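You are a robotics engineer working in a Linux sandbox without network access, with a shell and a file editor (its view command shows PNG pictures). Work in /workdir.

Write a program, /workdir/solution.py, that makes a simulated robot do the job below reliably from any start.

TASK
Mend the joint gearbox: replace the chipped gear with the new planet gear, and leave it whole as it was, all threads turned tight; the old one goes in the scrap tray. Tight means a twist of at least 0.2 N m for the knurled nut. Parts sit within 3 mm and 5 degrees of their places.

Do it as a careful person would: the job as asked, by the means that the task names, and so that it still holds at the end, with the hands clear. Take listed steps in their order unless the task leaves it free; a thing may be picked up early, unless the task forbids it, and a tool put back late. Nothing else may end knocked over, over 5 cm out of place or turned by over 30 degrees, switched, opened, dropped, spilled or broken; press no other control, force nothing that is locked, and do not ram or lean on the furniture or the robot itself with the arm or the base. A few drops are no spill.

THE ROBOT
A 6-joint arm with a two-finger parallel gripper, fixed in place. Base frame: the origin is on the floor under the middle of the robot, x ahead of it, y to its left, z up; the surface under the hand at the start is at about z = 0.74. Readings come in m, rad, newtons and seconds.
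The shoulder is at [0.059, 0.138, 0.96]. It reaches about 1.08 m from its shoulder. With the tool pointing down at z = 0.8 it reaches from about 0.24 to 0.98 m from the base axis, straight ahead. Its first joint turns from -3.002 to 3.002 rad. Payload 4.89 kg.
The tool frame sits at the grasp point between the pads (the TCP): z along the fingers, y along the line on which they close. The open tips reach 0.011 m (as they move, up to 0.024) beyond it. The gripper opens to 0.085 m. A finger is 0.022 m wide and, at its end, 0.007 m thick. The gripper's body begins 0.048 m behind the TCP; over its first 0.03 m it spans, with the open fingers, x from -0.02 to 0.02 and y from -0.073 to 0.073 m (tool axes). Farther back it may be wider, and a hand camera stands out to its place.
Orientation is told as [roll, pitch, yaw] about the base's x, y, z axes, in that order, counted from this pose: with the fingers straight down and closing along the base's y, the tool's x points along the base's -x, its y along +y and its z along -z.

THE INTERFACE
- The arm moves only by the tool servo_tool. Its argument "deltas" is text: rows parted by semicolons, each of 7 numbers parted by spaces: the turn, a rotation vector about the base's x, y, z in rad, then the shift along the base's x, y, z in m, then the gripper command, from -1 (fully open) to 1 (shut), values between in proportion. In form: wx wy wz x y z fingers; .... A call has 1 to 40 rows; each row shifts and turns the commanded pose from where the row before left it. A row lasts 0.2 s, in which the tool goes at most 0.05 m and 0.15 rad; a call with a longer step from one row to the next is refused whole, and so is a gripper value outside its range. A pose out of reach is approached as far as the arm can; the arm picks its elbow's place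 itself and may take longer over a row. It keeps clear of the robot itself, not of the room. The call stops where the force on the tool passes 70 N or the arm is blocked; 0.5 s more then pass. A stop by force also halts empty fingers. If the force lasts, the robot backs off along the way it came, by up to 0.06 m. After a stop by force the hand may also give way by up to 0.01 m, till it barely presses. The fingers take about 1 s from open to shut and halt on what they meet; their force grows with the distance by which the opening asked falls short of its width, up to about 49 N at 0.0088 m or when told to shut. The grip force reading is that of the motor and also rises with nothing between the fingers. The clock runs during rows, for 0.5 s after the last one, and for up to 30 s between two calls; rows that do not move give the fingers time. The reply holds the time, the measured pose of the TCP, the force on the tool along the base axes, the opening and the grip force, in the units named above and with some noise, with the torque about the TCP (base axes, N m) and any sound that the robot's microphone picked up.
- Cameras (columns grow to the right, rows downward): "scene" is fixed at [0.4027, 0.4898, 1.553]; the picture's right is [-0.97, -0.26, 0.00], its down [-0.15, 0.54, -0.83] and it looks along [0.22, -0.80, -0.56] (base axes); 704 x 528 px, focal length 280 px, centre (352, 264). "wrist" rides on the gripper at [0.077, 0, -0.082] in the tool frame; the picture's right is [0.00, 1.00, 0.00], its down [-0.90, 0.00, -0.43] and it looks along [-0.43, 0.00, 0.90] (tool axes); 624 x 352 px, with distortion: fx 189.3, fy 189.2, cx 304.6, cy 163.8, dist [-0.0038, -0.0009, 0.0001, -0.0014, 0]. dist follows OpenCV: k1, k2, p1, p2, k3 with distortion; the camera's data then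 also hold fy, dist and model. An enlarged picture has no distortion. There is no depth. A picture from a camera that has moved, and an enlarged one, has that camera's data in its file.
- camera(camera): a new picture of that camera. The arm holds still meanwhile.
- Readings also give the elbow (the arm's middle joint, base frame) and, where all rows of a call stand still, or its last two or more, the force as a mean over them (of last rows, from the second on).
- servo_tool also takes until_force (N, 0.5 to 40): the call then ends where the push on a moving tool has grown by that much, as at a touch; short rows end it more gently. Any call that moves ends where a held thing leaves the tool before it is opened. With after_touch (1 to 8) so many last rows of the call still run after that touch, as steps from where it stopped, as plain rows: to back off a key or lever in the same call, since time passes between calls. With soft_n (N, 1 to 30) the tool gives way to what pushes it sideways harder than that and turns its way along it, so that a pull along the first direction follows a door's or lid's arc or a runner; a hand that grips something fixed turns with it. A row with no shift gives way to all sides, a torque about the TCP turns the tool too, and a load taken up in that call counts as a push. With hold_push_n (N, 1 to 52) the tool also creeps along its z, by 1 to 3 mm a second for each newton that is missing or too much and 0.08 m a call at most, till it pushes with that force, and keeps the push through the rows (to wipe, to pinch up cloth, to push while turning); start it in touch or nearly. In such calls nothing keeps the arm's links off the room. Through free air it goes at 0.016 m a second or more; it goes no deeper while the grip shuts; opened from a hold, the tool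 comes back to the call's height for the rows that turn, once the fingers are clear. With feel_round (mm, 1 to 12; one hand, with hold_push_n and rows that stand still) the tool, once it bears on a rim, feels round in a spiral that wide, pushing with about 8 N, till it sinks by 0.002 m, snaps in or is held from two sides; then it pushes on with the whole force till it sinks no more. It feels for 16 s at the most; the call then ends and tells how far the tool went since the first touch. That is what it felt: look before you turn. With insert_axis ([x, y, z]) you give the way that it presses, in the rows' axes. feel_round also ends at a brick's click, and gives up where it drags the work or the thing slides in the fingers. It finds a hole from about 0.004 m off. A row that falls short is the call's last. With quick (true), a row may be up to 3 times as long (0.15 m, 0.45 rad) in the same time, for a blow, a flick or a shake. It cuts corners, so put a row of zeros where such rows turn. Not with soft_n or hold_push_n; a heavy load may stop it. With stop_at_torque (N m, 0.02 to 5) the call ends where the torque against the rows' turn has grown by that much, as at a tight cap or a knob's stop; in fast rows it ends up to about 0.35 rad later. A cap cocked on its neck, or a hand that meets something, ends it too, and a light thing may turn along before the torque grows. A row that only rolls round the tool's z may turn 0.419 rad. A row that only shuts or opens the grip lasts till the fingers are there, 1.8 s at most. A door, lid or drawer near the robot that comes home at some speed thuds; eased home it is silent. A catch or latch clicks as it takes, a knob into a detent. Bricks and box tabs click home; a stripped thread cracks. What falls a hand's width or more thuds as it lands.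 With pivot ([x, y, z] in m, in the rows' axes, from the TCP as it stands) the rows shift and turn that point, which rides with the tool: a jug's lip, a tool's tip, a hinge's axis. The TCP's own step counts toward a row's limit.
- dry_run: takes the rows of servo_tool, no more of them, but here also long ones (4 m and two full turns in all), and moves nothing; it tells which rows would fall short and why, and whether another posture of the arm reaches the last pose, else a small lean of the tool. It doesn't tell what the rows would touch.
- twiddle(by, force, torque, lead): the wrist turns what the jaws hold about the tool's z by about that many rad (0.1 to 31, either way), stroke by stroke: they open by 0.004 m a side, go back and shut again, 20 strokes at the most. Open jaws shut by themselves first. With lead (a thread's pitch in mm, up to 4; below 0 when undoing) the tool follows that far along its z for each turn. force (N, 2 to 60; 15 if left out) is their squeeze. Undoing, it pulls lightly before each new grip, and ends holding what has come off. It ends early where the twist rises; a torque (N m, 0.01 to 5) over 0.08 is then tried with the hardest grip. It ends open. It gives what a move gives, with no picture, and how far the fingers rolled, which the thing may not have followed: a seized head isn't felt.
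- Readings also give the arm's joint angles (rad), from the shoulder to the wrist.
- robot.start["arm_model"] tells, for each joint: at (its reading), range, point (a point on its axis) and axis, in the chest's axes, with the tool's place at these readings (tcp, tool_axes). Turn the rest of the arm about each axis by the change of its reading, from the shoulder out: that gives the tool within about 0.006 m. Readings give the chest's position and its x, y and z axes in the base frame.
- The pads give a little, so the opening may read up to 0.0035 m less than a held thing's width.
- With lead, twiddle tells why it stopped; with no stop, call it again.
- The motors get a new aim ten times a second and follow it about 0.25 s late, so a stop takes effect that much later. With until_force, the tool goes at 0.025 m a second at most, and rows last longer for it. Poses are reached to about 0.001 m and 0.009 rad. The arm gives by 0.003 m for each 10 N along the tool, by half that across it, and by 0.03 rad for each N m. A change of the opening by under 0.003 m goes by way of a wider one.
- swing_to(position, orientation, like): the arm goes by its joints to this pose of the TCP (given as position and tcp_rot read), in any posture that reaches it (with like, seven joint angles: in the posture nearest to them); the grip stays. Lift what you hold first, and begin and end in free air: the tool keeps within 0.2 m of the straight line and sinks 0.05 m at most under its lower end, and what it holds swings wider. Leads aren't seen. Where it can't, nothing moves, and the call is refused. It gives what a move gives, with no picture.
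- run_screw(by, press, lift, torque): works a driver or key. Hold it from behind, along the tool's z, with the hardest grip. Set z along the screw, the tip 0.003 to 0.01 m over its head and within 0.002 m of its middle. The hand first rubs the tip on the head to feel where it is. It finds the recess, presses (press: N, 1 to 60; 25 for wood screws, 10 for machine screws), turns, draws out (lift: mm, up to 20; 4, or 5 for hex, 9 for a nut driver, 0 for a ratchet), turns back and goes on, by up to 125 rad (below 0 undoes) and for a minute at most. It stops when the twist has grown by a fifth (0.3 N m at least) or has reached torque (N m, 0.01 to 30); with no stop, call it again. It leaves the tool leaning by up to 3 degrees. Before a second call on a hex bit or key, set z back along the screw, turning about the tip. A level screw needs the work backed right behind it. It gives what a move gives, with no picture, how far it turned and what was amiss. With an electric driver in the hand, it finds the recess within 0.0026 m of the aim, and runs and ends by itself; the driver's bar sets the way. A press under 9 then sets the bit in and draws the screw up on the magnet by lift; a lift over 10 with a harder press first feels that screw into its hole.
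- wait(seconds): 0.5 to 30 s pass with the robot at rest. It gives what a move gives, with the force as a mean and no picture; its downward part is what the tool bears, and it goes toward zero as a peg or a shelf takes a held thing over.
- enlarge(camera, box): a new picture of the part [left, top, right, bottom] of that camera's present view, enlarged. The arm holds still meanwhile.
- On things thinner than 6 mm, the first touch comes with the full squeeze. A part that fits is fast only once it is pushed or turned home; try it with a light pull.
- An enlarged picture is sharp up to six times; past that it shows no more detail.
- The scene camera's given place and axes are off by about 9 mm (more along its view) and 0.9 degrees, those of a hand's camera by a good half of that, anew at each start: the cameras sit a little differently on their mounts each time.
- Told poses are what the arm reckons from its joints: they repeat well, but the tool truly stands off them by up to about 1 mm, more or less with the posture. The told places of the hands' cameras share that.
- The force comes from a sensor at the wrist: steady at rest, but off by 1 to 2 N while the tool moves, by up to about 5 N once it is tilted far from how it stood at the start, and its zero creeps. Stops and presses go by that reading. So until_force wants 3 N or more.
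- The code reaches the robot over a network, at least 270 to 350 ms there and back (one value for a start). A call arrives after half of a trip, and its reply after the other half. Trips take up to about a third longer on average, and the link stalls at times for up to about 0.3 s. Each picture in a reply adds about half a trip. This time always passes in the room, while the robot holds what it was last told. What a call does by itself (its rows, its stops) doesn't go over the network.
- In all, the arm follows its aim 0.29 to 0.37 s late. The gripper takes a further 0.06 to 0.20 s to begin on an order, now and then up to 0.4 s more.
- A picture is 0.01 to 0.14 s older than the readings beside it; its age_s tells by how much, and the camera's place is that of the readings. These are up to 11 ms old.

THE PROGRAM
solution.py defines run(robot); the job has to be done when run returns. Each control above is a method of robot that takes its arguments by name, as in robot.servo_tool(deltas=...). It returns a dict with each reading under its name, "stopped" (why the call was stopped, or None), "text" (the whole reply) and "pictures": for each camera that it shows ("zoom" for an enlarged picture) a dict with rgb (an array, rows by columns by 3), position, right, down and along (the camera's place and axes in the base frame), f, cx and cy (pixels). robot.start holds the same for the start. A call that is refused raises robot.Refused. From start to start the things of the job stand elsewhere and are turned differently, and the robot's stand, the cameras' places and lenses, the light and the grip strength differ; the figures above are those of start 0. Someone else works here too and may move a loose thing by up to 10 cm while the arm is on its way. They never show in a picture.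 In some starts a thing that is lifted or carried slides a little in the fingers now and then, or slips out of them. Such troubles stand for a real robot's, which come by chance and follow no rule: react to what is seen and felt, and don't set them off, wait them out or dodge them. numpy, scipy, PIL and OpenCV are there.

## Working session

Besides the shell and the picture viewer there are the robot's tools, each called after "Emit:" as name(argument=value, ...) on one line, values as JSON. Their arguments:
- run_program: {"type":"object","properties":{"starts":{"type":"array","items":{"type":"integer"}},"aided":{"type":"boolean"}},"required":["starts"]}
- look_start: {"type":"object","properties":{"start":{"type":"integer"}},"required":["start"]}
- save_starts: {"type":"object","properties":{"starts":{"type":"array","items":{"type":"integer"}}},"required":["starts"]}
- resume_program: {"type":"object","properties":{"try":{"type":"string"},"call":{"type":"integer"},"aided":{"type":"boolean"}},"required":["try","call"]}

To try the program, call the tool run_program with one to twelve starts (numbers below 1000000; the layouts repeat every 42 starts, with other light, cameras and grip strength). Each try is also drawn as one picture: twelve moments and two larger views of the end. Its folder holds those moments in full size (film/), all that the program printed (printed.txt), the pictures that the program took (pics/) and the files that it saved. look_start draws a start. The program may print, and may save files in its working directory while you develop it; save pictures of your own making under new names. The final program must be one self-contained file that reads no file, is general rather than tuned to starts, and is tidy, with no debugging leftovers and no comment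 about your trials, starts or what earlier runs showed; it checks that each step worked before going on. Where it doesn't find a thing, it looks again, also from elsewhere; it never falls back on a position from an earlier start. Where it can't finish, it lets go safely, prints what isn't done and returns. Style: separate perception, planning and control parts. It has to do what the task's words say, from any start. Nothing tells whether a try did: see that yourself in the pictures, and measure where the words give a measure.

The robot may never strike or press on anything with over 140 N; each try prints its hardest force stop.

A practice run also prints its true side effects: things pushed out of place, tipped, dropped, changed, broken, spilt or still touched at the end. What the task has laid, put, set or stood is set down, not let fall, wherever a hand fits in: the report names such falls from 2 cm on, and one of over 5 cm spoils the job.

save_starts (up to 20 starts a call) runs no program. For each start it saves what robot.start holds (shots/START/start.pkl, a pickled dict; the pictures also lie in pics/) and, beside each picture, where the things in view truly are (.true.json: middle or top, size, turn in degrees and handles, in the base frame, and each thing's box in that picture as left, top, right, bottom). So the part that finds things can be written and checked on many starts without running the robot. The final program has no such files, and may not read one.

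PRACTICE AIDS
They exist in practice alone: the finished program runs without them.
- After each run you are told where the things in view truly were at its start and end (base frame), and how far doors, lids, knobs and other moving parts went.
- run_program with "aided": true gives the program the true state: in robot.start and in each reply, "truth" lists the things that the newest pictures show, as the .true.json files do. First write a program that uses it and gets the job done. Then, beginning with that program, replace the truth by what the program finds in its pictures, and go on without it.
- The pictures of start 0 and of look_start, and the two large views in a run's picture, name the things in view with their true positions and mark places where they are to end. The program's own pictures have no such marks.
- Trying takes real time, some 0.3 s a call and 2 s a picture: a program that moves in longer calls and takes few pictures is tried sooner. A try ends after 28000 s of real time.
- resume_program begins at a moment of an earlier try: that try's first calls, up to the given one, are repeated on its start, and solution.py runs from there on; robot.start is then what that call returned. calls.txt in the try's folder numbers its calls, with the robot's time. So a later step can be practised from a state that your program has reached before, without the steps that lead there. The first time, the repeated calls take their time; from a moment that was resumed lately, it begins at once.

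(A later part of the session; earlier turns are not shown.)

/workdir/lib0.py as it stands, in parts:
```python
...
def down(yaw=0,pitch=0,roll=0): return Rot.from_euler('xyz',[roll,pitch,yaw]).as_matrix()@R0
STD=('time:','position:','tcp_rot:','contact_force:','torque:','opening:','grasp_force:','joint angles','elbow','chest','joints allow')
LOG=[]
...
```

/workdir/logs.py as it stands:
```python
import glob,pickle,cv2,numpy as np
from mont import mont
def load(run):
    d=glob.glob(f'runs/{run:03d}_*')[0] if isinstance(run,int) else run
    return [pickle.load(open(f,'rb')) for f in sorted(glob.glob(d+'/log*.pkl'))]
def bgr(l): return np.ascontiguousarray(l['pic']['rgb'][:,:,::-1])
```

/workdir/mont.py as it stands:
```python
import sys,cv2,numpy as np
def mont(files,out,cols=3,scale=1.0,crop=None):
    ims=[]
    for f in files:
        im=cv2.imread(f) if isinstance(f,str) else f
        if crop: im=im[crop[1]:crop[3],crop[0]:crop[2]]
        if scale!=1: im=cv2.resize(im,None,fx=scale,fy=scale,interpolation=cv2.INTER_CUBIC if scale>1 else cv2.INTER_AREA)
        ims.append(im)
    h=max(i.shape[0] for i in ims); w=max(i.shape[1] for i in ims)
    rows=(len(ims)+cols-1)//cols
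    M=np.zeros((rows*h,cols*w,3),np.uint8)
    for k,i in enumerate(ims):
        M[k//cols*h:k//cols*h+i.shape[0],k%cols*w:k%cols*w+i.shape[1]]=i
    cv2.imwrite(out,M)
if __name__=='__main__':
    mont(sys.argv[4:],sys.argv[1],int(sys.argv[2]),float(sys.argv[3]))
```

Emit:
resume_program(try="runs/007_start18", call=177, aided=true)

```text
start 18: the program ran to its end; ended at 601 s after 114 calls; force stops 0; side effects: none; picture: runs/008_start18/film.png
truly, at the start (base frame, m): sun gear middle [0.64, 0.277, 0.809], turned -90.0 degrees; planet gear middle [0.404, 0.18, 0.751], turned 98.0 degrees; planet gear middle [0.658, 0.246, 0.809], turned -75.0 degrees; planet gear middle [0.658, 0.309, 0.809], turned -75.0 degrees; ring gear middle [0.64, 0.277, 0.831], turned -90.0 degrees; bearing cover middle [0.657, 0.277, 0.843], turned -90.0 degrees; knurled nut middle [0.719, 0.277, 0.848], turned -90.0 degrees; knurled nut middle [0.6, 0.346, 0.848], turned -90.0 degrees; knurled nut middle [0.6, 0.209, 0.848], turned -90.0 degrees; chipped gear middle [0.604, 0.276, 0.809], turned -75.0 degrees; scrap top [0.635, -0.028, 0.744], turned -90.0 degrees; scrap tray middle [0.635, -0.028, 0.755], turned -90.0 degrees
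truly, at the end (base frame, m): sun gear middle [0.64, 0.278, 0.809], turned -90.0 degrees; planet gear middle [0.611, 0.254, 0.809], turned -156.0 degrees; planet gear middle [0.658, 0.246, 0.809], turned -75.0 degrees; planet gear middle [0.658, 0.308, 0.809], turned -76.0 degrees; ring gear middle [0.64, 0.278, 0.831], turned -100.0 degrees; bearing cover middle [0.507, 0.548, 0.751], turned -93.0 degrees; knurled nut middle [0.479, 0.326, 0.748], turned -140.0 degrees; knurled nut middle [0.479, 0.397, 0.748], turned -149.0 degrees; knurled nut middle [0.601, 0.209, 0.848], turned 32.0 degrees; leaflet middle [0.931, 0.295, 0.873], turned -92.0 degrees
0.07, 0.0] o 0.026 18.4 
t 567.7 p [0.6001, 0.2091, 0.8667] e [ 0.2 -0.1  0.1] rot [-0.003, 0.002, -2.749] F [-0.7, 0.7, -0.3] T [-0.04, -0.12, 0.03] o 0.026 19.1 
    knurled nut [0.479, 0.326, 0.748] -140.0 0 [0.74, 0.756]
    knurled nut [0.479, 0.397, 0.748] -149.0 0 [0.74, 0.756]
    knurled nut [0.601, 0.209, 0.849] -160.0 0 [0.841, 0.857]
t 573.6 p [0.6, 0.2093, 0.8668] e [0.1 0.1 1.1] rot [-0.002, 0.002, 2.955] F [-0.8, 0.3, 2.2] T [-0.03, -0.03, 0.0] o 0.026 22.6 
t 578.0 p [0.5998, 0.2091, 0.8659] e [-0.1 -0.1  0.2] rot [-0.002, 0.001, -2.747] F [-0.4, -0.1, 0.2] T [0.07, -0.08, 0.03] o 0.026 22.2 
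    knurled nut [0.479, 0.326, 0.748] -140.0 0 [0.74, 0.756]
    knurled nut [0.479, 0.397, 0.748] -149.0 0 [0.74, 0.756]
    knurled nut [0.601, 0.209, 0.849] -127.0 0 [0.84, 0.857]
t 584.0 p [0.5998, 0.2094, 0.8656] e [-0.1  0.2  0.8] rot [0.002, 0.003, 2.95] F [-0.3, 0.7, 2.5] T [-0.04, 0.0, 0.0] o 0.0256 18.7 
t 587.1 p [0.6, 0.2096, 0.865] e [0.1 0.4 0. ] rot [0.001, 0.002, -0.616] F [2.1, 2.4, 0.2] T [-0.03, -0.08, -0.27] o 0.0252 18.0 stopped in row 12: the torque grew by the amount asked; the 
    knurled nut [0.479, 0.326, 0.748] -140.0 0 [0.74, 0.756]
    knurled nut [0.479, 0.397, 0.748] -149.0 0 [0.74, 0.756]
    knurled nut [0.6, 0.209, 0.848] 39.0 0 [0.84, 0.856]
t 589.6 p [0.5993, 0.2094, 0.8648] e [-0.6  0.2 -0.2] rot [0.001, 0.002, -0.581] F [-1.1, 0.4, 0.4] T [-0.04, -0.17, 0.0] o 0.0344 0.0 mean force: [-0.4, 0.05, 0.09]
t 592.3 p [0.5991, 0.2094, 0.8648] e [-0.8  0.2 -0.2] rot [0.0, -0.002, 2.002] F [-0.3, -0.3, 0.2] T [0.08, -0.06, 0.02] o 0.0344 0.0 
t 593.9 p [0.5998, 0.2098, 0.8651] e [-0.1  0.6  0.1] rot [-0.004, -0.002, 2.0] F [1.8, 1.3, 0.5] T [0.04, -0.18, 0.01] o 0.0252 38.7 mean force: [1.05, 1.05, 0.44]
t 595.1 p [0.5998, 0.2098, 0.8651] e [-0.1  0.6  0. ] rot [-0.004, -0.002, 1.99] F [0.4, 0.7, 0.0] T [-0.02, -0.02, -0.3] o 0.0252 39.0 stopped in row 3: the torque grew by the amount asked; the c
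t 598.4 p [0.5999, 0.2099, 0.8651] e [0.  0.7 0. ] rot [-0.002, 0.0, 1.875] F [-0.7, 0.1, 0.8] T [0.06, -0.11, -0.12] o 0.0248 38.7 stopped in row 8: the torque grew by the amount asked; the c
    knurled nut [0.479, 0.326, 0.748] -140.0 0 [0.74, 0.756]
    knurled nut [0.479, 0.397, 0.748] -149.0 0 [0.74, 0.756]
    knurled nut [0.6, 0.209, 0.848] 32.0 0 [0.84, 0.856]
t 600.5 p [0.5999, 0.2099, 0.8651] e [0.  0.7 0. ] rot [-0.002, 0.0, 1.881] F [-1.2, -0.3, 0.3] T [0.07, -0.18, 0.01] o 0.034 0.2 mean force: [-1.05, -0.31, 0.47]
```

```bash
cd /workdir; D=$(ls -d runs/* | tail -1); echo $D; cat $D/printed.txt | grep -v "0.748\]" | cut -c1-190 | sed -e 's/ e \[[^]]*\]//' 
```

```text
runs/008_start18
t 397.2 p [0.6042, 0.2766, 0.8803] rot [-0.005, 0.002, -0.005] F [0.1, 0.0, -0.9] T [0.02, 0.0, 0.0] o 0.0296 0.0 
t 399.2 p [0.6042, 0.2767, 0.8336] rot [-0.007, 0.003, -0.005] F [0.2, 0.6, 0.0] T [-0.06, 0.02, 0.02] o 0.0296 0.1 
t 400.4 p [0.6041, 0.2767, 0.8338] rot [-0.007, 0.001, -0.005] F [-0.2, 0.2, 0.1] T [0.01, -0.03, 0.03] o 0.0296 0.1 
t 401.7 p [0.6035, 0.2767, 0.8339] rot [-0.005, 0.002, -0.005] F [-0.3, 0.8, -0.4] T [-0.11, -0.06, 0.02] o 0.0296 0.1 
t 402.9 p [0.6035, 0.2766, 0.8339] rot [-0.007, 0.002, -0.005] F [-0.3, 1.0, -0.1] T [-0.13, -0.05, 0.01] o 0.0296 0.1 
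t 404.6 p [0.6034, 0.2773, 0.8339] rot [-0.003, 0.002, -0.005] F [-0.4, 3.3, 0.2] T [-0.04, -0.08, 0.01] o 0.0152 38.3 mean force: [-0.45, 2.52, 0.17]
    chipped gear [0.604, 0.276, 0.81] -74.0 0 [0.798, 0.821]
t 408.4 p [0.6041, 0.2761, 0.8632] rot [-0.007, 0.001, -0.005] F [0.0, -0.2, -0.3] T [0.04, -0.01, -0.03] o 0.0152 38.8 
t 409.6 p [0.6039, 0.277, 0.89] rot [-0.007, 0.001, -0.005] F [-0.3, 0.2, 0.0] T [0.01, -0.06, 0.0] o 0.0152 38.6 
t 412.8 p [0.635, -0.0283, 0.8894] rot [-0.005, 0.002, -0.005] F [0.3, 0.4, -0.8] T [-0.04, 0.06, 0.0] o 0.0152 39.1 
t 415.0 p [0.6355, -0.0276, 0.7901] rot [-0.005, 0.002, -0.005] F [0.1, -0.1, -0.5] T [0.04, -0.01, 0.0] o 0.0152 39.0 
t 417.4 p [0.6357, -0.0277, 0.7796] rot [-0.005, 0.002, -0.005] F [0.0, 0.3, 0.4] T [0.0, 0.02, 0.03] o 0.0152 38.8 stopped in row 8: the force on the tool changed by as much
t 419.0 p [0.6357, -0.0277, 0.7796] rot [-0.005, 0.002, -0.005] F [0.0, 0.4, 0.3] T [-0.03, 0.0, 0.02] o 0.03 0.1 mean force: [-0.01, 0.2, 0.28]
t 420.6 p [0.6354, -0.0275, 0.8905] rot [-0.005, 0.002, -0.005] F [-0.3, 0.2, -0.3] T [-0.02, -0.05, -0.01] o 0.03 0.0 
    chipped gear [0.637, -0.029, 0.755] -73.0 0 [0.744, 0.767]
t 423.8 p [0.6801, 0.2779, 0.89] rot [-0.01, 0.003, -0.005] F [-0.6, 0.5, -0.8] T [-0.06, -0.12, 0.01] o 0.0852 0.0 
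t 427.5 p [0.4034, 0.1806, 0.89] rot [-0.005, 0.0, -0.005] F [-0.4, 0.8, 0.0] T [-0.09, -0.05, 0.0] o 0.0852 0.0 
t 429.0 p [0.4038, 0.1798, 0.8205] rot [-0.007, 0.004, -0.005] F [-0.4, 1.0, 0.6] T [-0.12, -0.07, 0.03] o 0.0852 0.1 
t 431.4 p [0.4038, 0.1799, 0.8208] rot [-0.007, 0.002, -0.126] F [0.5, -0.1, -0.1] T [0.04, 0.07, 0.0] o 0.03 0.1 
t 432.8 p [0.4041, 0.1797, 0.7754] rot [-0.009, 0.003, -0.126] F [0.3, 1.0, 0.5] T [-0.12, 0.03, 0.0] o 0.03 0.1 
t 434.6 p [0.4041, 0.1797, 0.7757] rot [-0.007, 0.002, -0.126] F [-0.4, 1.0, 0.5] T [-0.13, -0.05, 0.01] o 0.0152 38.5 mean force: [0.06, 1.01, 0.49]
t 436.7 p [0.4037, 0.1797, 0.8906] rot [-0.007, 0.003, -0.126] F [-0.5, 1.5, -0.4] T [-0.18, -0.08, 0.01] o 0.0152 38.5 
t 439.0 p [0.6037, 0.2772, 0.8901] rot [-0.009, -0.003, -0.002] F [-0.4, -0.1, -0.3] T [0.03, -0.07, -0.01] o 0.0152 38.7 
t 440.2 p [0.6036, 0.277, 0.8627] rot [-0.007, -0.003, -0.002] F [0.1, 0.1, -0.2] T [0.0, 0.02, 0.01] o 0.0152 38.9 
t 441.5 p [0.605, 0.2761, 0.863] rot [-0.007, -0.003, -0.002] F [-0.8, -0.1, -0.5] T [0.03, -0.11, 0.01] o 0.0152 39.0 
t 442.7 p [0.6035, 0.277, 0.8626] rot [-0.009, -0.003, -0.002] F [-0.2, 0.0, -1.2] T [0.01, -0.03, 0.03] o 0.0152 39.0 
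t 443.8 p [0.6039, 0.2758, 0.8626] rot [-0.007, -0.003, -0.002] F [0.0, 0.5, -0.7] T [-0.05, 0.0, 0.01] o 0.0152 39.3 
    planet gear [0.604, 0.276, 0.838] 106.0 0 [0.827, 0.85]
    planet gear [0.658, 0.246, 0.809] -75.0 0 [0.798, 0.821]
    planet gear [0.658, 0.309, 0.809] -75.0 0 [0.798, 0.821]
t 446.5 p [0.6038, 0.2759, 0.8548] rot [-0.007, -0.003, -0.002] F [-0.3, 0.3, 0.2] T [-0.02, -0.06, 0.01] o 0.0152 39.0 stopped in row 6: the force on the tool changed by 
    sun gear [0.64, 0.277, 0.809] -90.0 0 [0.798, 0.821]
    planet gear [0.604, 0.276, 0.831] 106.0 0 [0.819, 0.842]
    planet gear [0.658, 0.246, 0.809] -75.0 0 [0.798, 0.821]
    planet gear [0.658, 0.309, 0.809] -75.0 0 [0.798, 0.821]
t 448.6 p [0.6038, 0.2759, 0.8548] rot [-0.007, -0.003, -0.002] F [-0.5, 0.4, 0.0] T [-0.03, -0.08, 0.01] o 0.03 0.0 mean force: [-0.23, 0.46, 0.23]
t 449.9 p [0.6037, 0.2769, 0.8904] rot [-0.007, -0.003, -0.002] F [-0.4, 0.8, 0.2] T [-0.1, -0.04, -0.01] o 0.03 0.0 
    sun gear [0.64, 0.277, 0.809] -90.0 0 [0.798, 0.821]
    planet gear [0.604, 0.245, 0.811] -113.0 135 [0.784, 0.838]
    planet gear [0.658, 0.246, 0.809] -75.0 0 [0.798, 0.821]
    planet gear [0.658, 0.309, 0.809] -75.0 0 [0.798, 0.821]
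t 451.8 p [0.6038, 0.2769, 0.9303] rot [-0.007, -0.005, -0.002] F [-0.3, 0.4, -0.5] T [-0.04, -0.04, 0.0] o 0.03 0.0 
t 454.4 p [0.6704, 0.5174, 0.9298] rot [-0.006, 0.0, -0.004] F [-0.6, -0.5, 0.5] T [0.09, -0.1, 0.02] o 0.0452 0.0 
t 456.1 p [0.6705, 0.5178, 0.8073] rot [-0.004, 0.0, -0.004] F [-0.6, 0.5, -0.2] T [-0.05, -0.08, 0.03] o 0.0452 0.0 
t 457.3 p [0.6706, 0.5168, 0.8075] rot [-0.004, 0.0, -0.004] F [-0.3, 0.6, -0.3] T [-0.08, -0.03, 0.01] o 0.0452 0.1 
t 458.4 p [0.6705, 0.5176, 0.8076] rot [-0.004, 0.0, -0.004] F [-0.4, 0.4, 0.0] T [-0.02, -0.07, 0.01] o 0.0452 0.1 
t 459.6 p [0.6705, 0.5176, 0.8076] rot [-0.004, 0.0, -0.004] F [-0.6, 0.6, -0.3] T [-0.05, -0.09, 0.02] o 0.0452 0.1 
t 461.2 p [0.6694, 0.5174, 0.8078] rot [-0.004, 0.0, -0.004] F [-0.3, -0.1, -0.2] T [0.14, -0.15, 0.02] o 0.028 39.4 mean force: [-0.3, 0.27, -0.16]
t 463.0 p [0.6707, 0.5174, 0.9296] rot [-0.004, 0.0, -0.004] F [-0.1, 0.0, -1.6] T [0.01, -0.04, -0.01] o 0.028 39.1 
t 465.5 p [0.6409, 0.2772, 0.9295] rot [-0.004, 0.0, -0.004] F [-0.2, 0.3, -2.7] T [0.0, -0.05, 0.01] o 0.028 39.4 
t 466.7 p [0.6408, 0.2777, 0.905] rot [-0.004, 0.0, -0.004] F [0.2, 0.3, -2.0] T [-0.02, 0.01, 0.02] o 0.028 39.0 
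t 468.0 p [0.6398, 0.2773, 0.9045] rot [-0.004, 0.0, -0.004] F [0.5, 0.3, -2.0] T [-0.01, 0.08, 0.01] o 0.028 39.5 
    ring gear [0.641, 0.277, 0.87] -90.0 0 [0.837, 0.903]
t 471.8 p [0.6401, 0.2769, 0.8874] rot [-0.004, -0.002, -0.004] F [0.2, 0.8, 0.1] T [-0.05, -0.08, 0.0] o 0.028 39.1 stopped in row 12: the force on the tool changed by as mu
    sun gear [0.64, 0.277, 0.809] -90.0 0 [0.798, 0.821]
    planet gear [0.607, 0.247, 0.812] -166.0 134 [0.783, 0.84]
    planet gear [0.658, 0.246, 0.809] -75.0 0 [0.798, 0.821]
    planet gear [0.658, 0.309, 0.809] -75.0 0 [0.798, 0.821]
    ring gear [0.638, 0.277, 0.853] -89.0 9 [0.81, 0.896]
t 473.9 p [0.6401, 0.2769, 0.8874] rot [-0.004, 0.0, -0.004] F [-0.5, 0.3, -0.4] T [-0.03, -0.08, 0.01] o 0.0452 0.2 mean force: [-0.39, 0.77, -0.46]
t 475.1 p [0.6407, 0.2772, 0.9197] rot [-0.004, -0.002, -0.004] F [-0.7, 0.3, -0.3] T [-0.01, -0.1, -0.01] o 0.0452 0.0 
t 477.8 p [0.4897, 0.5463, 0.9191] rot [-0.005, -0.001, -0.052] F [0.1, 0.5, 0.6] T [-0.03, 0.0, 0.0] o 0.0624 0.1 
t 479.6 p [0.4903, 0.5464, 0.7736] rot [-0.005, -0.001, -0.052] F [-0.3, -0.1, 0.2] T [0.06, -0.05, 0.0] o 0.0624 0.1 
t 480.8 p [0.4901, 0.5462, 0.774] rot [-0.004, -0.001, -0.052] F [-0.3, 0.1, -0.2] T [0.02, -0.04, -0.01] o 0.0624 0.0 
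t 483.2 p [0.4901, 0.5462, 0.774] rot [-0.003, -0.002, -0.05] F [-0.5, -0.2, 0.0] T [0.11, 0.06, 0.06] o 0.048 37.9 mean force: [-0.29, 0.11, 0.25]
t 485.4 p [0.4899, 0.5459, 0.9197] rot [-0.002, 0.004, -0.052] F [0.1, 0.1, -0.8] T [0.0, 0.02, 0.0] o 0.0 28.2 stopped in row 4: the held thing left the tool; the command
t 488.0 p [0.64, 0.2767, 0.9197] rot [0.005, 0.007, -0.002] F [-1.1, -0.1, 0.2] T [0.02, -0.17, 0.0] o 0.0 28.7 
t 489.1 p [0.6414, 0.2765, 0.9094] rot [0.002, -0.002, -0.002] F [1.0, -1.0, 14.0] T [-0.01, -0.06, 0.0] o 0.0 28.7 
t 490.4 p [0.6403, 0.2774, 0.9096] rot [0.0, -0.004, -0.002] F [1.4, -1.4, 14.5] T [-0.03, -0.01, 0.03] o 0.0 28.9 
    bearing cover [0.507, 0.548, 0.751] -93.0 0 [0.74, 0.763]
t 492.6 p [0.6396, 0.278, 0.9098] rot [0.0, 0.0, -0.004] F [-1.0, -0.4, 1.6] T [0.05, -0.16, 0.0] o 0.0 28.6 stopped in row 4: the force on the tool changed by as much a
    bearing cover [0.507, 0.548, 0.751] -93.0 0 [0.74, 0.763]
t 495.1 p [0.6385, 0.2783, 0.9091] rot [0.0, 0.0, 0.004] F [-1.0, 0.1, 0.5] T [0.03, -0.13, -0.01] o 0.0624 0.1 mean force: [-0.93, -0.1, 0.76]
t 496.4 p [0.6401, 0.2772, 0.8997] rot [0.0, 0.002, 0.004] F [0.1, 0.7, -0.3] T [-0.06, 0.0, -0.01] o 0.0624 0.1 
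t 498.4 p [0.4776, 0.2561, 0.8991] rot [0.0, -0.002, 0.004] F [-0.7, 0.9, -0.2] T [-0.07, -0.09, -0.01] o 0.0404 0.1 
t 500.2 p [0.4775, 0.2565, 0.766] rot [-0.002, 0.002, 0.004] F [-0.2, 0.5, 0.3] T [-0.05, -0.05, 0.02] o 0.0404 0.0 
t 501.4 p [0.4784, 0.2574, 0.7662] rot [0.0, 0.0, 0.004] F [-0.1, -0.3, 0.1] T [0.08, -0.03, 0.0] o 0.0404 0.1 
t 502.5 p [0.4785, 0.2574, 0.7662] rot [0.0, 0.0, 0.004] F [-0.1, -0.1, 0.0] T [0.04, -0.01, 0.0] o 0.0404 0.0 
t 503.7 p [0.4777, 0.2563, 0.766] rot [0.0, 0.0, 0.004] F [-0.6, -0.2, 0.4] T [0.06, -0.11, 0.0] o 0.0404 0.1 
t 505.7 p [0.4779, 0.2564, 0.7653] rot [0.0, 0.0, 0.004] F [-0.2, 0.0, 0.3] T [0.01, -0.04, 0.0] o 0.0252 38.8 mean force: [-0.14, -0.05, 0.22]
t 507.4 p [0.4782, 0.2563, 0.8993] rot [0.0, 0.002, 0.004] F [-0.7, -0.4, 0.3] T [0.08, -0.12, -0.02] o 0.0252 38.5 
t 509.2 p [0.6004, 0.2083, 0.8992] rot [0.0, 0.002, 0.004] F [-1.0, -0.1, -0.5] T [0.01, -0.14, 0.0] o 0.0252 38.1 
t 510.4 p [0.6005, 0.2084, 0.8834] rot [0.0, 0.0, 0.004] F [0.4, 0.0, -0.4] T [0.02, 0.04, 0.01] o 0.0252 38.6 
t 511.6 p [0.6004, 0.2084, 0.8835] rot [0.0, 0.0, 0.004] F [0.4, -0.1, -0.2] T [0.05, 0.05, 0.01] o 0.0252 38.8 
t 512.8 p [0.6004, 0.2092, 0.8831] rot [0.0, 0.0, 0.004] F [-0.2, -0.5, -0.5] T [0.1, -0.05, 0.0] o 0.0252 39.0 
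t 514.0 p [0.6004, 0.2092, 0.8832] rot [0.0, 0.0, 0.004] F [-0.5, -0.4, -0.5] T [0.09, -0.08, 0.0] o 0.0252 39.1 
    knurled nut [0.601, 0.209, 0.866] -136.0 1 [0.858, 0.874]
t 517.0 p [0.6008, 0.2089, 0.8832] rot [0.0, 0.005, 2.95] F [0.1, 0.5, -0.7] T [-0.05, 0.01, 0.0] o 0.0252 38.6 
t 520.0 p [0.6009, 0.2091, 0.8712] rot [0.002, 0.005, 2.946] F [0.2, 0.6, 0.4] T [-0.07, -0.02, 0.0] o 0.0252 39.0 stopped in row 10: the force on the tool changed by as m
    knurled nut [0.601, 0.209, 0.854] 33.0 0 [0.846, 0.862]
t 521.7 p [0.6009, 0.2091, 0.8712] rot [0.0, 0.007, 2.953] F [3.2, 1.2, 1.9] T [-0.33, 0.01, -0.02] o 0.0252 38.6 
t 526.9 p [0.6007, 0.2091, 0.8704] rot [-0.004, 0.005, -2.753] F [3.6, 0.8, -0.7] T [-0.03, -0.01, 0.03] o 0.0252 16.7 
    knurled nut [0.6, 0.209, 0.853] 67.0 0 [0.845, 0.861]
t 532.8 p [0.6001, 0.2089, 0.8701] rot [0.0, 0.004, 2.957] F [-1.2, 0.1, 2.5] T [0.04, -0.11, 0.04] o 0.0252 19.0 
t 536.8 p [0.6001, 0.209, 0.8691] rot [-0.004, 0.007, -2.745] F [-0.7, 0.3, -0.9] T [-0.03, -0.1, 0.03] o 0.0252 17.8 
    knurled nut [0.601, 0.209, 0.852] 100.0 0 [0.844, 0.86]
t 542.7 p [0.6004, 0.2091, 0.8693] rot [0.0, 0.0, 2.949] F [-0.4, 0.5, 2.8] T [-0.08, 0.02, 0.0] o 0.0256 18.2 
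t 546.7 p [0.6006, 0.2092, 0.8684] rot [0.0, 0.0, -2.745] F [-0.5, 0.7, -0.2] T [-0.12, -0.09, 0.06] o 0.0256 18.3 
    knurled nut [0.601, 0.209, 0.851] 134.0 0 [0.843, 0.859]
t 552.8 p [0.6003, 0.2093, 0.8685] rot [0.003, 0.002, 2.951] F [-0.6, 0.4, 1.6] T [-0.04, -0.01, 0.01] o 0.0256 19.0 
t 556.8 p [0.6, 0.209, 0.8676] rot [0.0, 0.002, -2.747] F [0.2, 0.7, -0.3] T [-0.05, 0.01, 0.03] o 0.0256 19.3 
    knurled nut [0.601, 0.209, 0.85] 167.0 0 [0.842, 0.858]
t 563.3 p [0.5998, 0.2091, 0.8676] rot [-0.002, 0.005, 2.952] F [-1.0, 0.0, 3.1] T [0.0, -0.07, 0.0] o 0.026 18.4 
t 567.7 p [0.6001, 0.2091, 0.8667] rot [-0.003, 0.002, -2.749] F [-0.7, 0.7, -0.3] T [-0.04, -0.12, 0.03] o 0.026 19.1 
    knurled nut [0.601, 0.209, 0.849] -160.0 0 [0.841, 0.857]
t 573.6 p [0.6, 0.2093, 0.8668] rot [-0.002, 0.002, 2.955] F [-0.8, 0.3, 2.2] T [-0.03, -0.03, 0.0] o 0.026 22.6 
t 578.0 p [0.5998, 0.2091, 0.8659] rot [-0.002, 0.001, -2.747] F [-0.4, -0.1, 0.2] T [0.07, -0.08, 0.03] o 0.026 22.2 
    knurled nut [0.601, 0.209, 0.849] -127.0 0 [0.84, 0.857]
t 584.0 p [0.5998, 0.2094, 0.8656] rot [0.002, 0.003, 2.95] F [-0.3, 0.7, 2.5] T [-0.04, 0.0, 0.0] o 0.0256 18.7 
t 587.1 p [0.6, 0.2096, 0.865] rot [0.001, 0.002, -0.616] F [2.1, 2.4, 0.2] T [-0.03, -0.08, -0.27] o 0.0252 18.0 stopped in row 12: the torque grew by the amount asked; the 
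    knurled nut [0.6, 0.209, 0.848] 39.0 0 [0.84, 0.856]
t 589.6 p [0.5993, 0.2094, 0.8648] rot [0.001, 0.002, -0.581] F [-1.1, 0.4, 0.4] T [-0.04, -0.17, 0.0] o 0.0344 0.0 mean force: [-0.4, 0.05, 0.09]
t 592.3 p [0.5991, 0.2094, 0.8648] rot [0.0, -0.002, 2.002] F [-0.3, -0.3, 0.2] T [0.08, -0.06, 0.02] o 0.0344 0.0 
t 593.9 p [0.5998, 0.2098, 0.8651] rot [-0.004, -0.002, 2.0] F [1.8, 1.3, 0.5] T [0.04, -0.18, 0.01] o 0.0252 38.7 mean force: [1.05, 1.05, 0.44]
t 595.1 p [0.5998, 0.2098, 0.8651] rot [-0.004, -0.002, 1.99] F [0.4, 0.7, 0.0] T [-0.02, -0.02, -0.3] o 0.0252 39.0 stopped in row 3: the torque grew by the amount asked;
t 598.4 p [0.5999, 0.2099, 0.8651] rot [-0.002, 0.0, 1.875] F [-0.7, 0.1, 0.8] T [0.06, -0.11, -0.12] o 0.0248 38.7 stopped in row 8: the torque grew by the amount asked; the
    knurled nut [0.6, 0.209, 0.848] 32.0 0 [0.84, 0.856]
t 600.5 p [0.5999, 0.2099, 0.8651] rot [-0.002, 0.0, 1.881] F [-1.2, -0.3, 0.3] T [0.07, -0.18, 0.01] o 0.034 0.2 mean force: [-1.05, -0.31, 0.47]
```

```bash
cd /workdir; python3 - <<'E'
from logs import *
L=load(8)
print([(i,l['tag']) for i,l in enumerate(L)])
mont([bgr(L[i]) for i in (0,1,2,4,5,6,7,8,9,10,11,12,13,16,17)],'v/a.png',3,1)
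E
```

```text
[(0, 'old_hover'), (1, 'old_seated'), (2, 'old_held'), (3, 'tray'), (4, 'tray'), (5, 'pin'), (6, 'pin'), (7, 'new_table'), (8, 'new_gripped'), (9, 'new_held'), (10, 'new_seated'), (11, 'open'), (12, 'ring_held'), (13, 'ring_seated'), (14, 'cover_held'), (15, 'cover_seated'), (16, 'nut_held'), (17, 'nut_on'), (18, 'nut_do'), (19, 'nut_do'), (20, 'nut_do'), (21, 'nut_do'), (22, 'nut_do'), (23, 'nut_do'), (24, 'nut_do'), (25, 'nut_do')]
```

View /workdir/v/a.png

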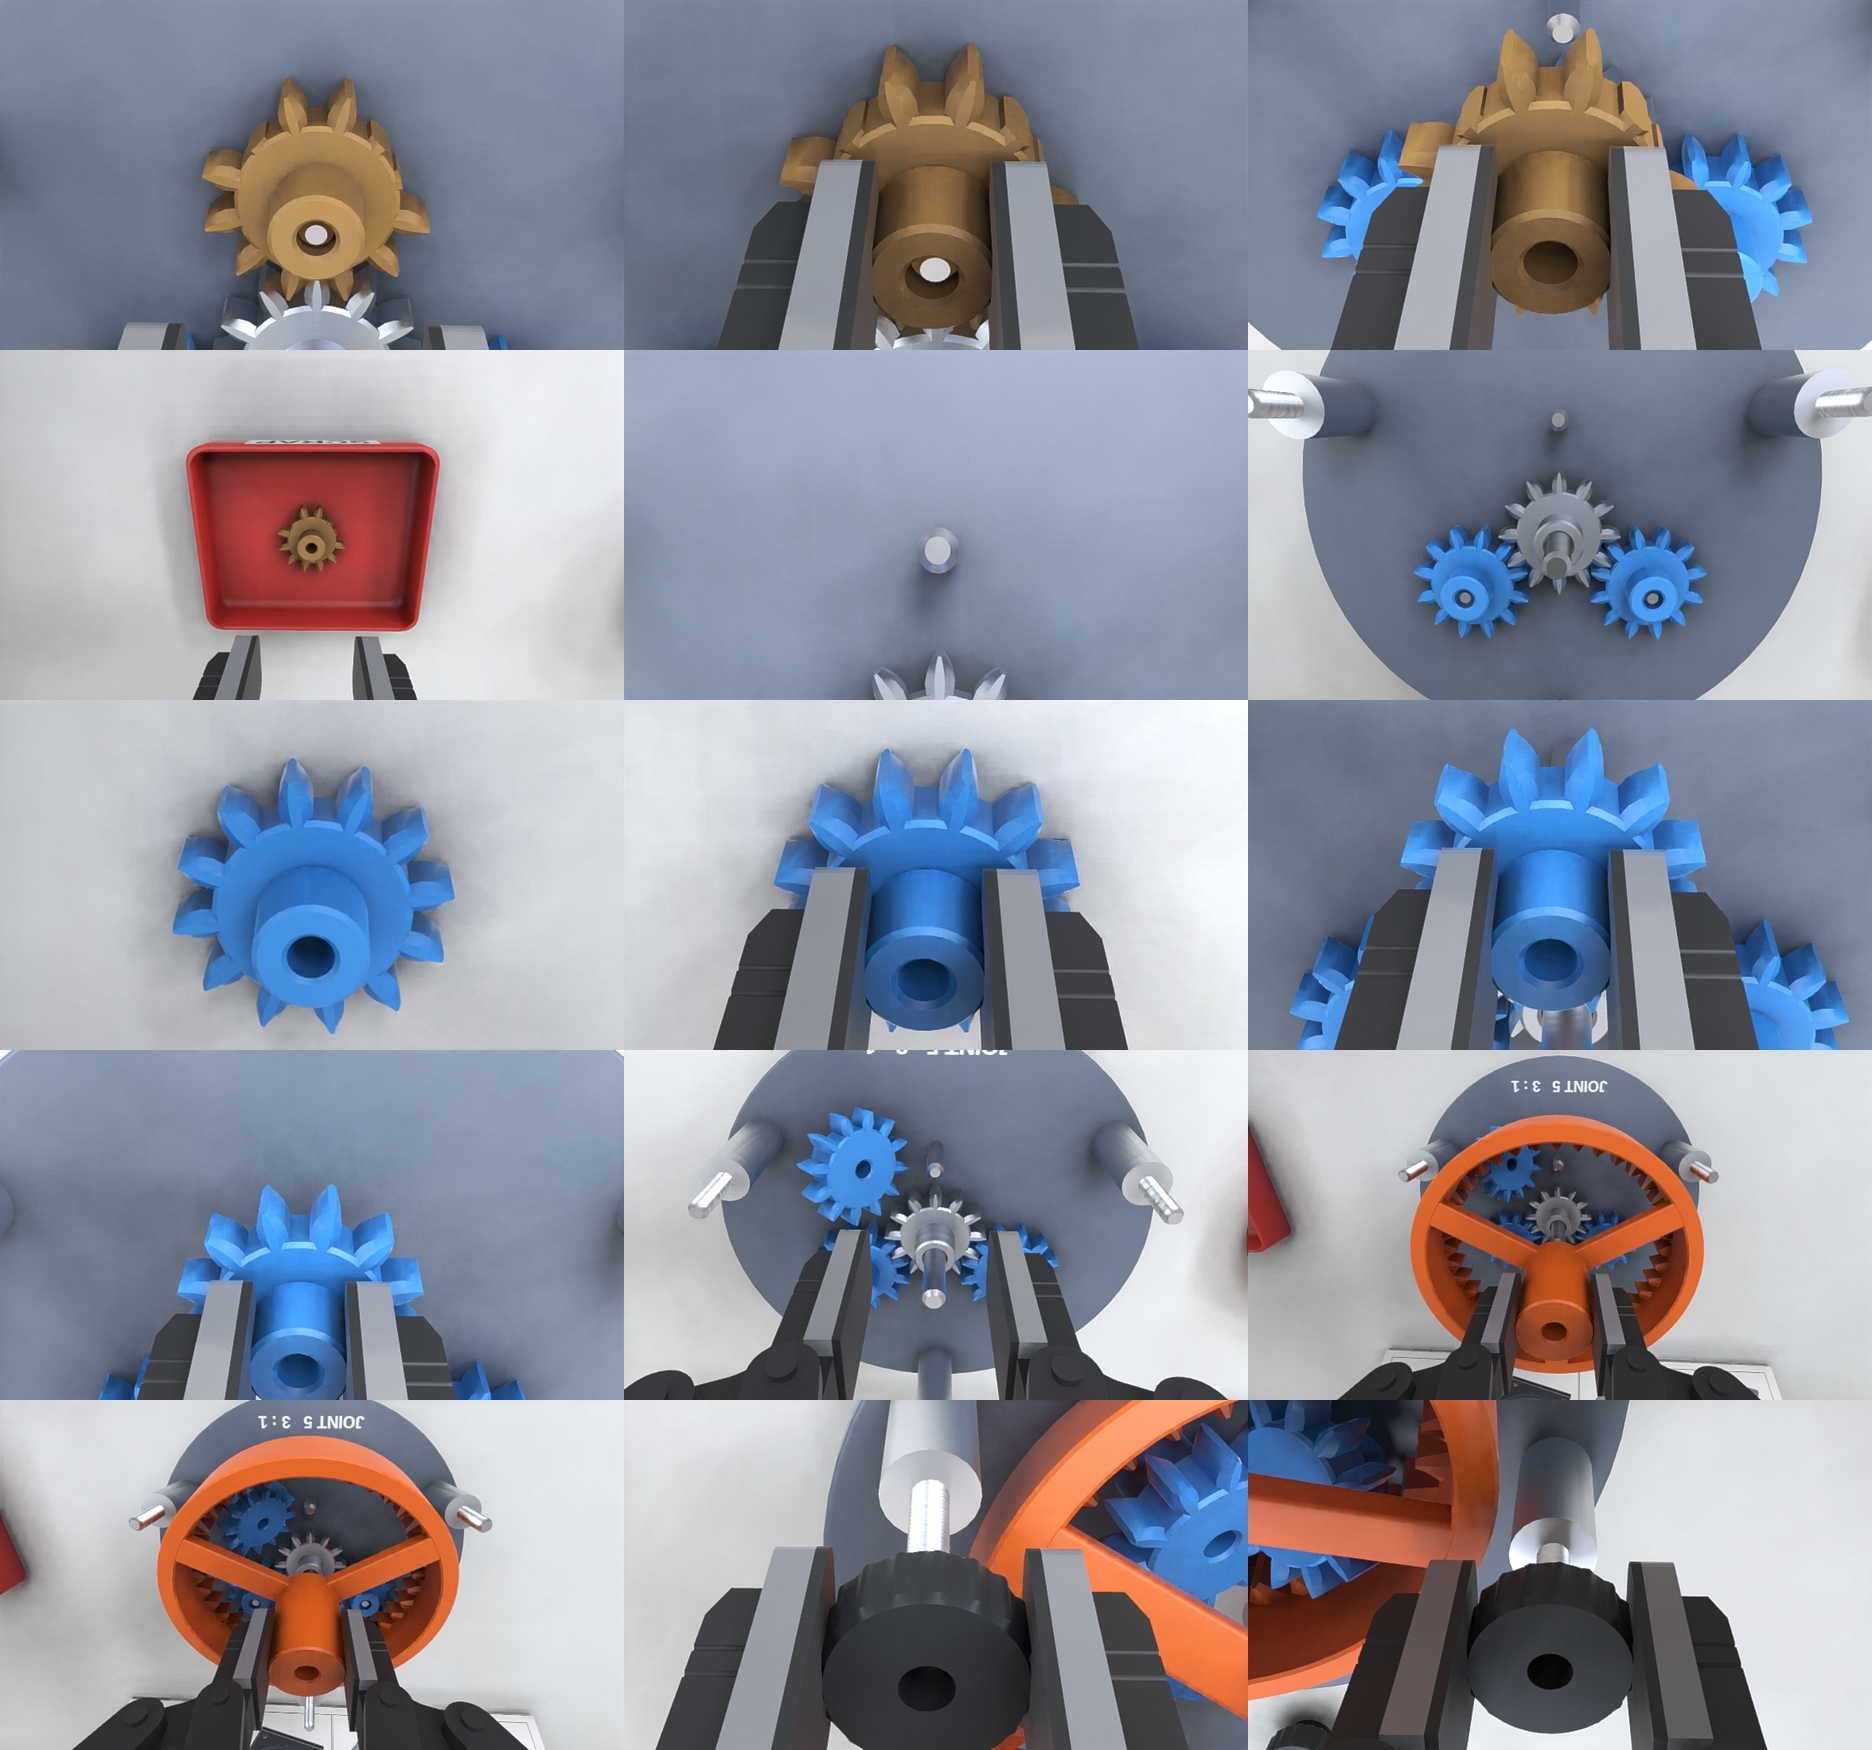

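```bash
cd /workdir; cat > cal0.py <<'E'
from logs import *
from scipy.optimize import least_squares
from scipy.spatial.transform import Rotation as Rot
from scipy.ndimage import map_coordinates, gaussian_filter
np.set_printoptions(precision=4,suppress=True,linewidth=200)
def cam(pic,c=np.zeros(6)):
    R=np.stack([pic['right'],pic['down'],pic['along']],1)
    return pic['position']+R@c[:3],R@Rot.from_rotvec(c[3:]).as_matrix()
def proj(pic,P,c=np.zeros(6)):
    o,R=cam(pic,c); q=(P-o)@R
    return np.stack([pic['cx']+pic['f']*q[...,0]/q[...,2],pic['cy']+pic['f']*q[...,1]/q[...,2]],-1)-0.5
def circ(C,r,n=90):
    a=np.arange(n)*2*np.pi/n
    return np.array(C)+r*np.stack([np.cos(a),np.sin(a),0*a],1)
if __name__=='__main__':
    L=[l for l in load(7) if l['tag']=='cal']
    H=np.array([0.64,0.2775,0.863])
    obs=[];ims=[]
    for l in L:
        pic=l['pic']; g=gaussian_filter(np.log(pic['rgb'][:,:,0]+10.),1.0)
        best=None
        def sc(d,r=0.0044):
            i=proj(pic,circ(H+d,r-0.0003)); o=proj(pic,circ(H+d,r+0.0003))
            return np.mean(np.minimum(map_coordinates(g,o.T[::-1],order=1)-map_coordinates(g,i.T[::-1],order=1),0.3))
        D=[np.array([x,y,0]) for x in np.arange(-.008,.008,.0003) for y in np.arange(-.008,.008,.0003)]
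        d=max(D,key=sc)
        rs=np.linspace(0.0036,0.0050,29)
        pts=np.stack([proj(pic,circ(H+d,r)) for r in rs],1)
        prof=map_coordinates(g,[pts[...,1],pts[...,0]],order=1)
        k=np.argmax(np.gradient(prof,axis=1),1)
        e=pts[np.arange(90),k]; obs.append(e)
        im=bgr(l)
        for p in e: cv2.circle(im,tuple(np.round(p).astype(int)),0,(0,255,0))
        c=e.mean(0).astype(int); ims.append(im[max(0,c[1]-70):c[1]+70,c[0]-70:c[0]+70])
    mont(ims,'v/a.png',7,1.7)
    def back(pic,uv,z,c):
        o,R=cam(pic,c); d=np.c_[(uv[:,0]+.5-pic['cx'])/pic['f'],(uv[:,1]+.5-pic['cy'])/pic['f'],np.ones(len(uv))]@R.T
        return o+d*((z-o[2])/d[:,2])[:,None]
    def res(x): return np.concatenate([np.linalg.norm(back(l['pic'],e,x[8],x[:6])[:,:2]-x[6:8],axis=1)-x[9] for l,e in zip(L,obs)])*1000
    s=least_squares(res,np.r_[np.zeros(6),H,0.0044],loss='soft_l1',f_scale=0.1,x_scale=1e-3); x=s.x
    print(repr(x*1000))
    for l,e in zip(L,obs):
        P=back(l['pic'],e,x[8],x[:6])[:,:2]
        t=least_squares(lambda y:(np.linalg.norm(P-y[:2],axis=1)-y[2])*1000,np.r_[x[6:8],x[9]],loss='cauchy',f_scale=0.05).x
        print((t[:2]-x[6:8])*1000,t[2]*1000,l['r']['tcp_rot'])
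    np.save('c18.npy',x)
E
python3 cal0.py
```

```text
array([  1.8254,  -2.7495,   6.5527,  15.5064,  -9.2422,  -8.4609, 640.2409, 277.4254, 862.561 ,   4.2979])
[ 0.0341 -0.0674] 4.258947571268303 [0.0, 0.0, 0.0]
[0.1361 0.0838] 4.320036726973186 [0.0, 0.0, 0.0]
[ 0.2609 -0.188 ] 4.343009158614918 [0.0, 0.004, 0.0]
[-0.0033 -0.0146] 4.307924930864896 [-0.002, 0.0, 0.0]
[0.0046 0.1338] 4.305730051244768 [0.004, 0.0, 0.0]
[-0.2206 -0.151 ] 4.08213436254312 [-0.002, -0.397, -0.002]
[-0.1123 -0.0749] 4.327230064316905 [0.002, 0.4, 0.002]
[ 0.035  -0.0666] 4.298557401705243 [0.002, -0.002, 1.503]
[-0.0726 -0.0193] 4.2972247131843 [0.003, -0.001, 2.803]
[-0.2325  0.3067] 4.319499481016019 [0.0, 0.0, 0.002]
[-0.0398 -0.0005] 4.316619532651673 [-0.003, -0.002, -1.497]
[0.011  0.0459] 4.287240087562343 [-0.002, -0.002, -1.496]
[ 0.0607 -0.0288] 4.293163465311629 [-0.002, -0.002, 0.003]
```

View /workdir/v/a.png

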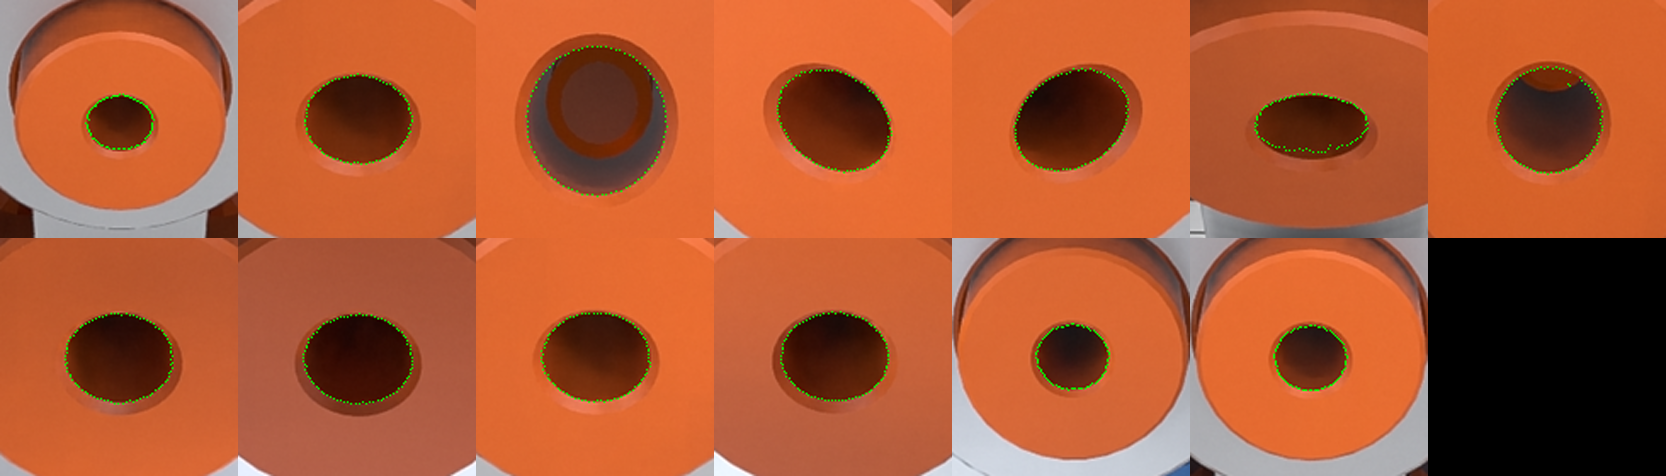

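```bash
cd /workdir; cat > rect.py <<'E'
from cal0 import *
c18=np.load('c18.npy')[:6]
def rect(pic,C,z,half,px=700,grid=0.005,c=c18):
    s=2*half/px
    X,Y=np.meshgrid(C[0]+(np.arange(px)-px/2)*s,C[1]+(np.arange(px)-px/2)*s,indexing='ij')
    uv=proj(pic,np.stack([X,Y,0*X+z],-1),c).astype(np.float32)
    im=cv2.remap(np.ascontiguousarray(pic['rgb'][:,:,::-1]),uv[...,0],uv[...,1],cv2.INTER_CUBIC)
    o=im.copy()
    n=int(half/grid)
    for k in range(-n,n+1):
        p=int(round(px/2+k*grid/s)); col=(0,0,255) if k==0 else (0,255,255) if k%2==0 else (0,255,0)
        cv2.line(o,(p,0),(p,px),col); cv2.line(o,(0,p),(px,p),col)
    return cv2.addWeighted(im,0.75,o,0.25,0)
E
python3 - <<'E'
from rect import *
A=load(7);B=load(8)
C=[0.6402,0.2774]
mont([rect(A[39]['pic'],[0.6703,0.5173],0.772,0.075,900),rect(A[35]['pic'],[0.490,0.5463],0.748,0.1,900),rect(B[7]['pic'],[0.404,0.18],0.74,0.025,900,0.0025),rect(A[40]['pic'],C,0.807,0.1,900)],'v/a.png',2)
E
```

```text
(no output)
```

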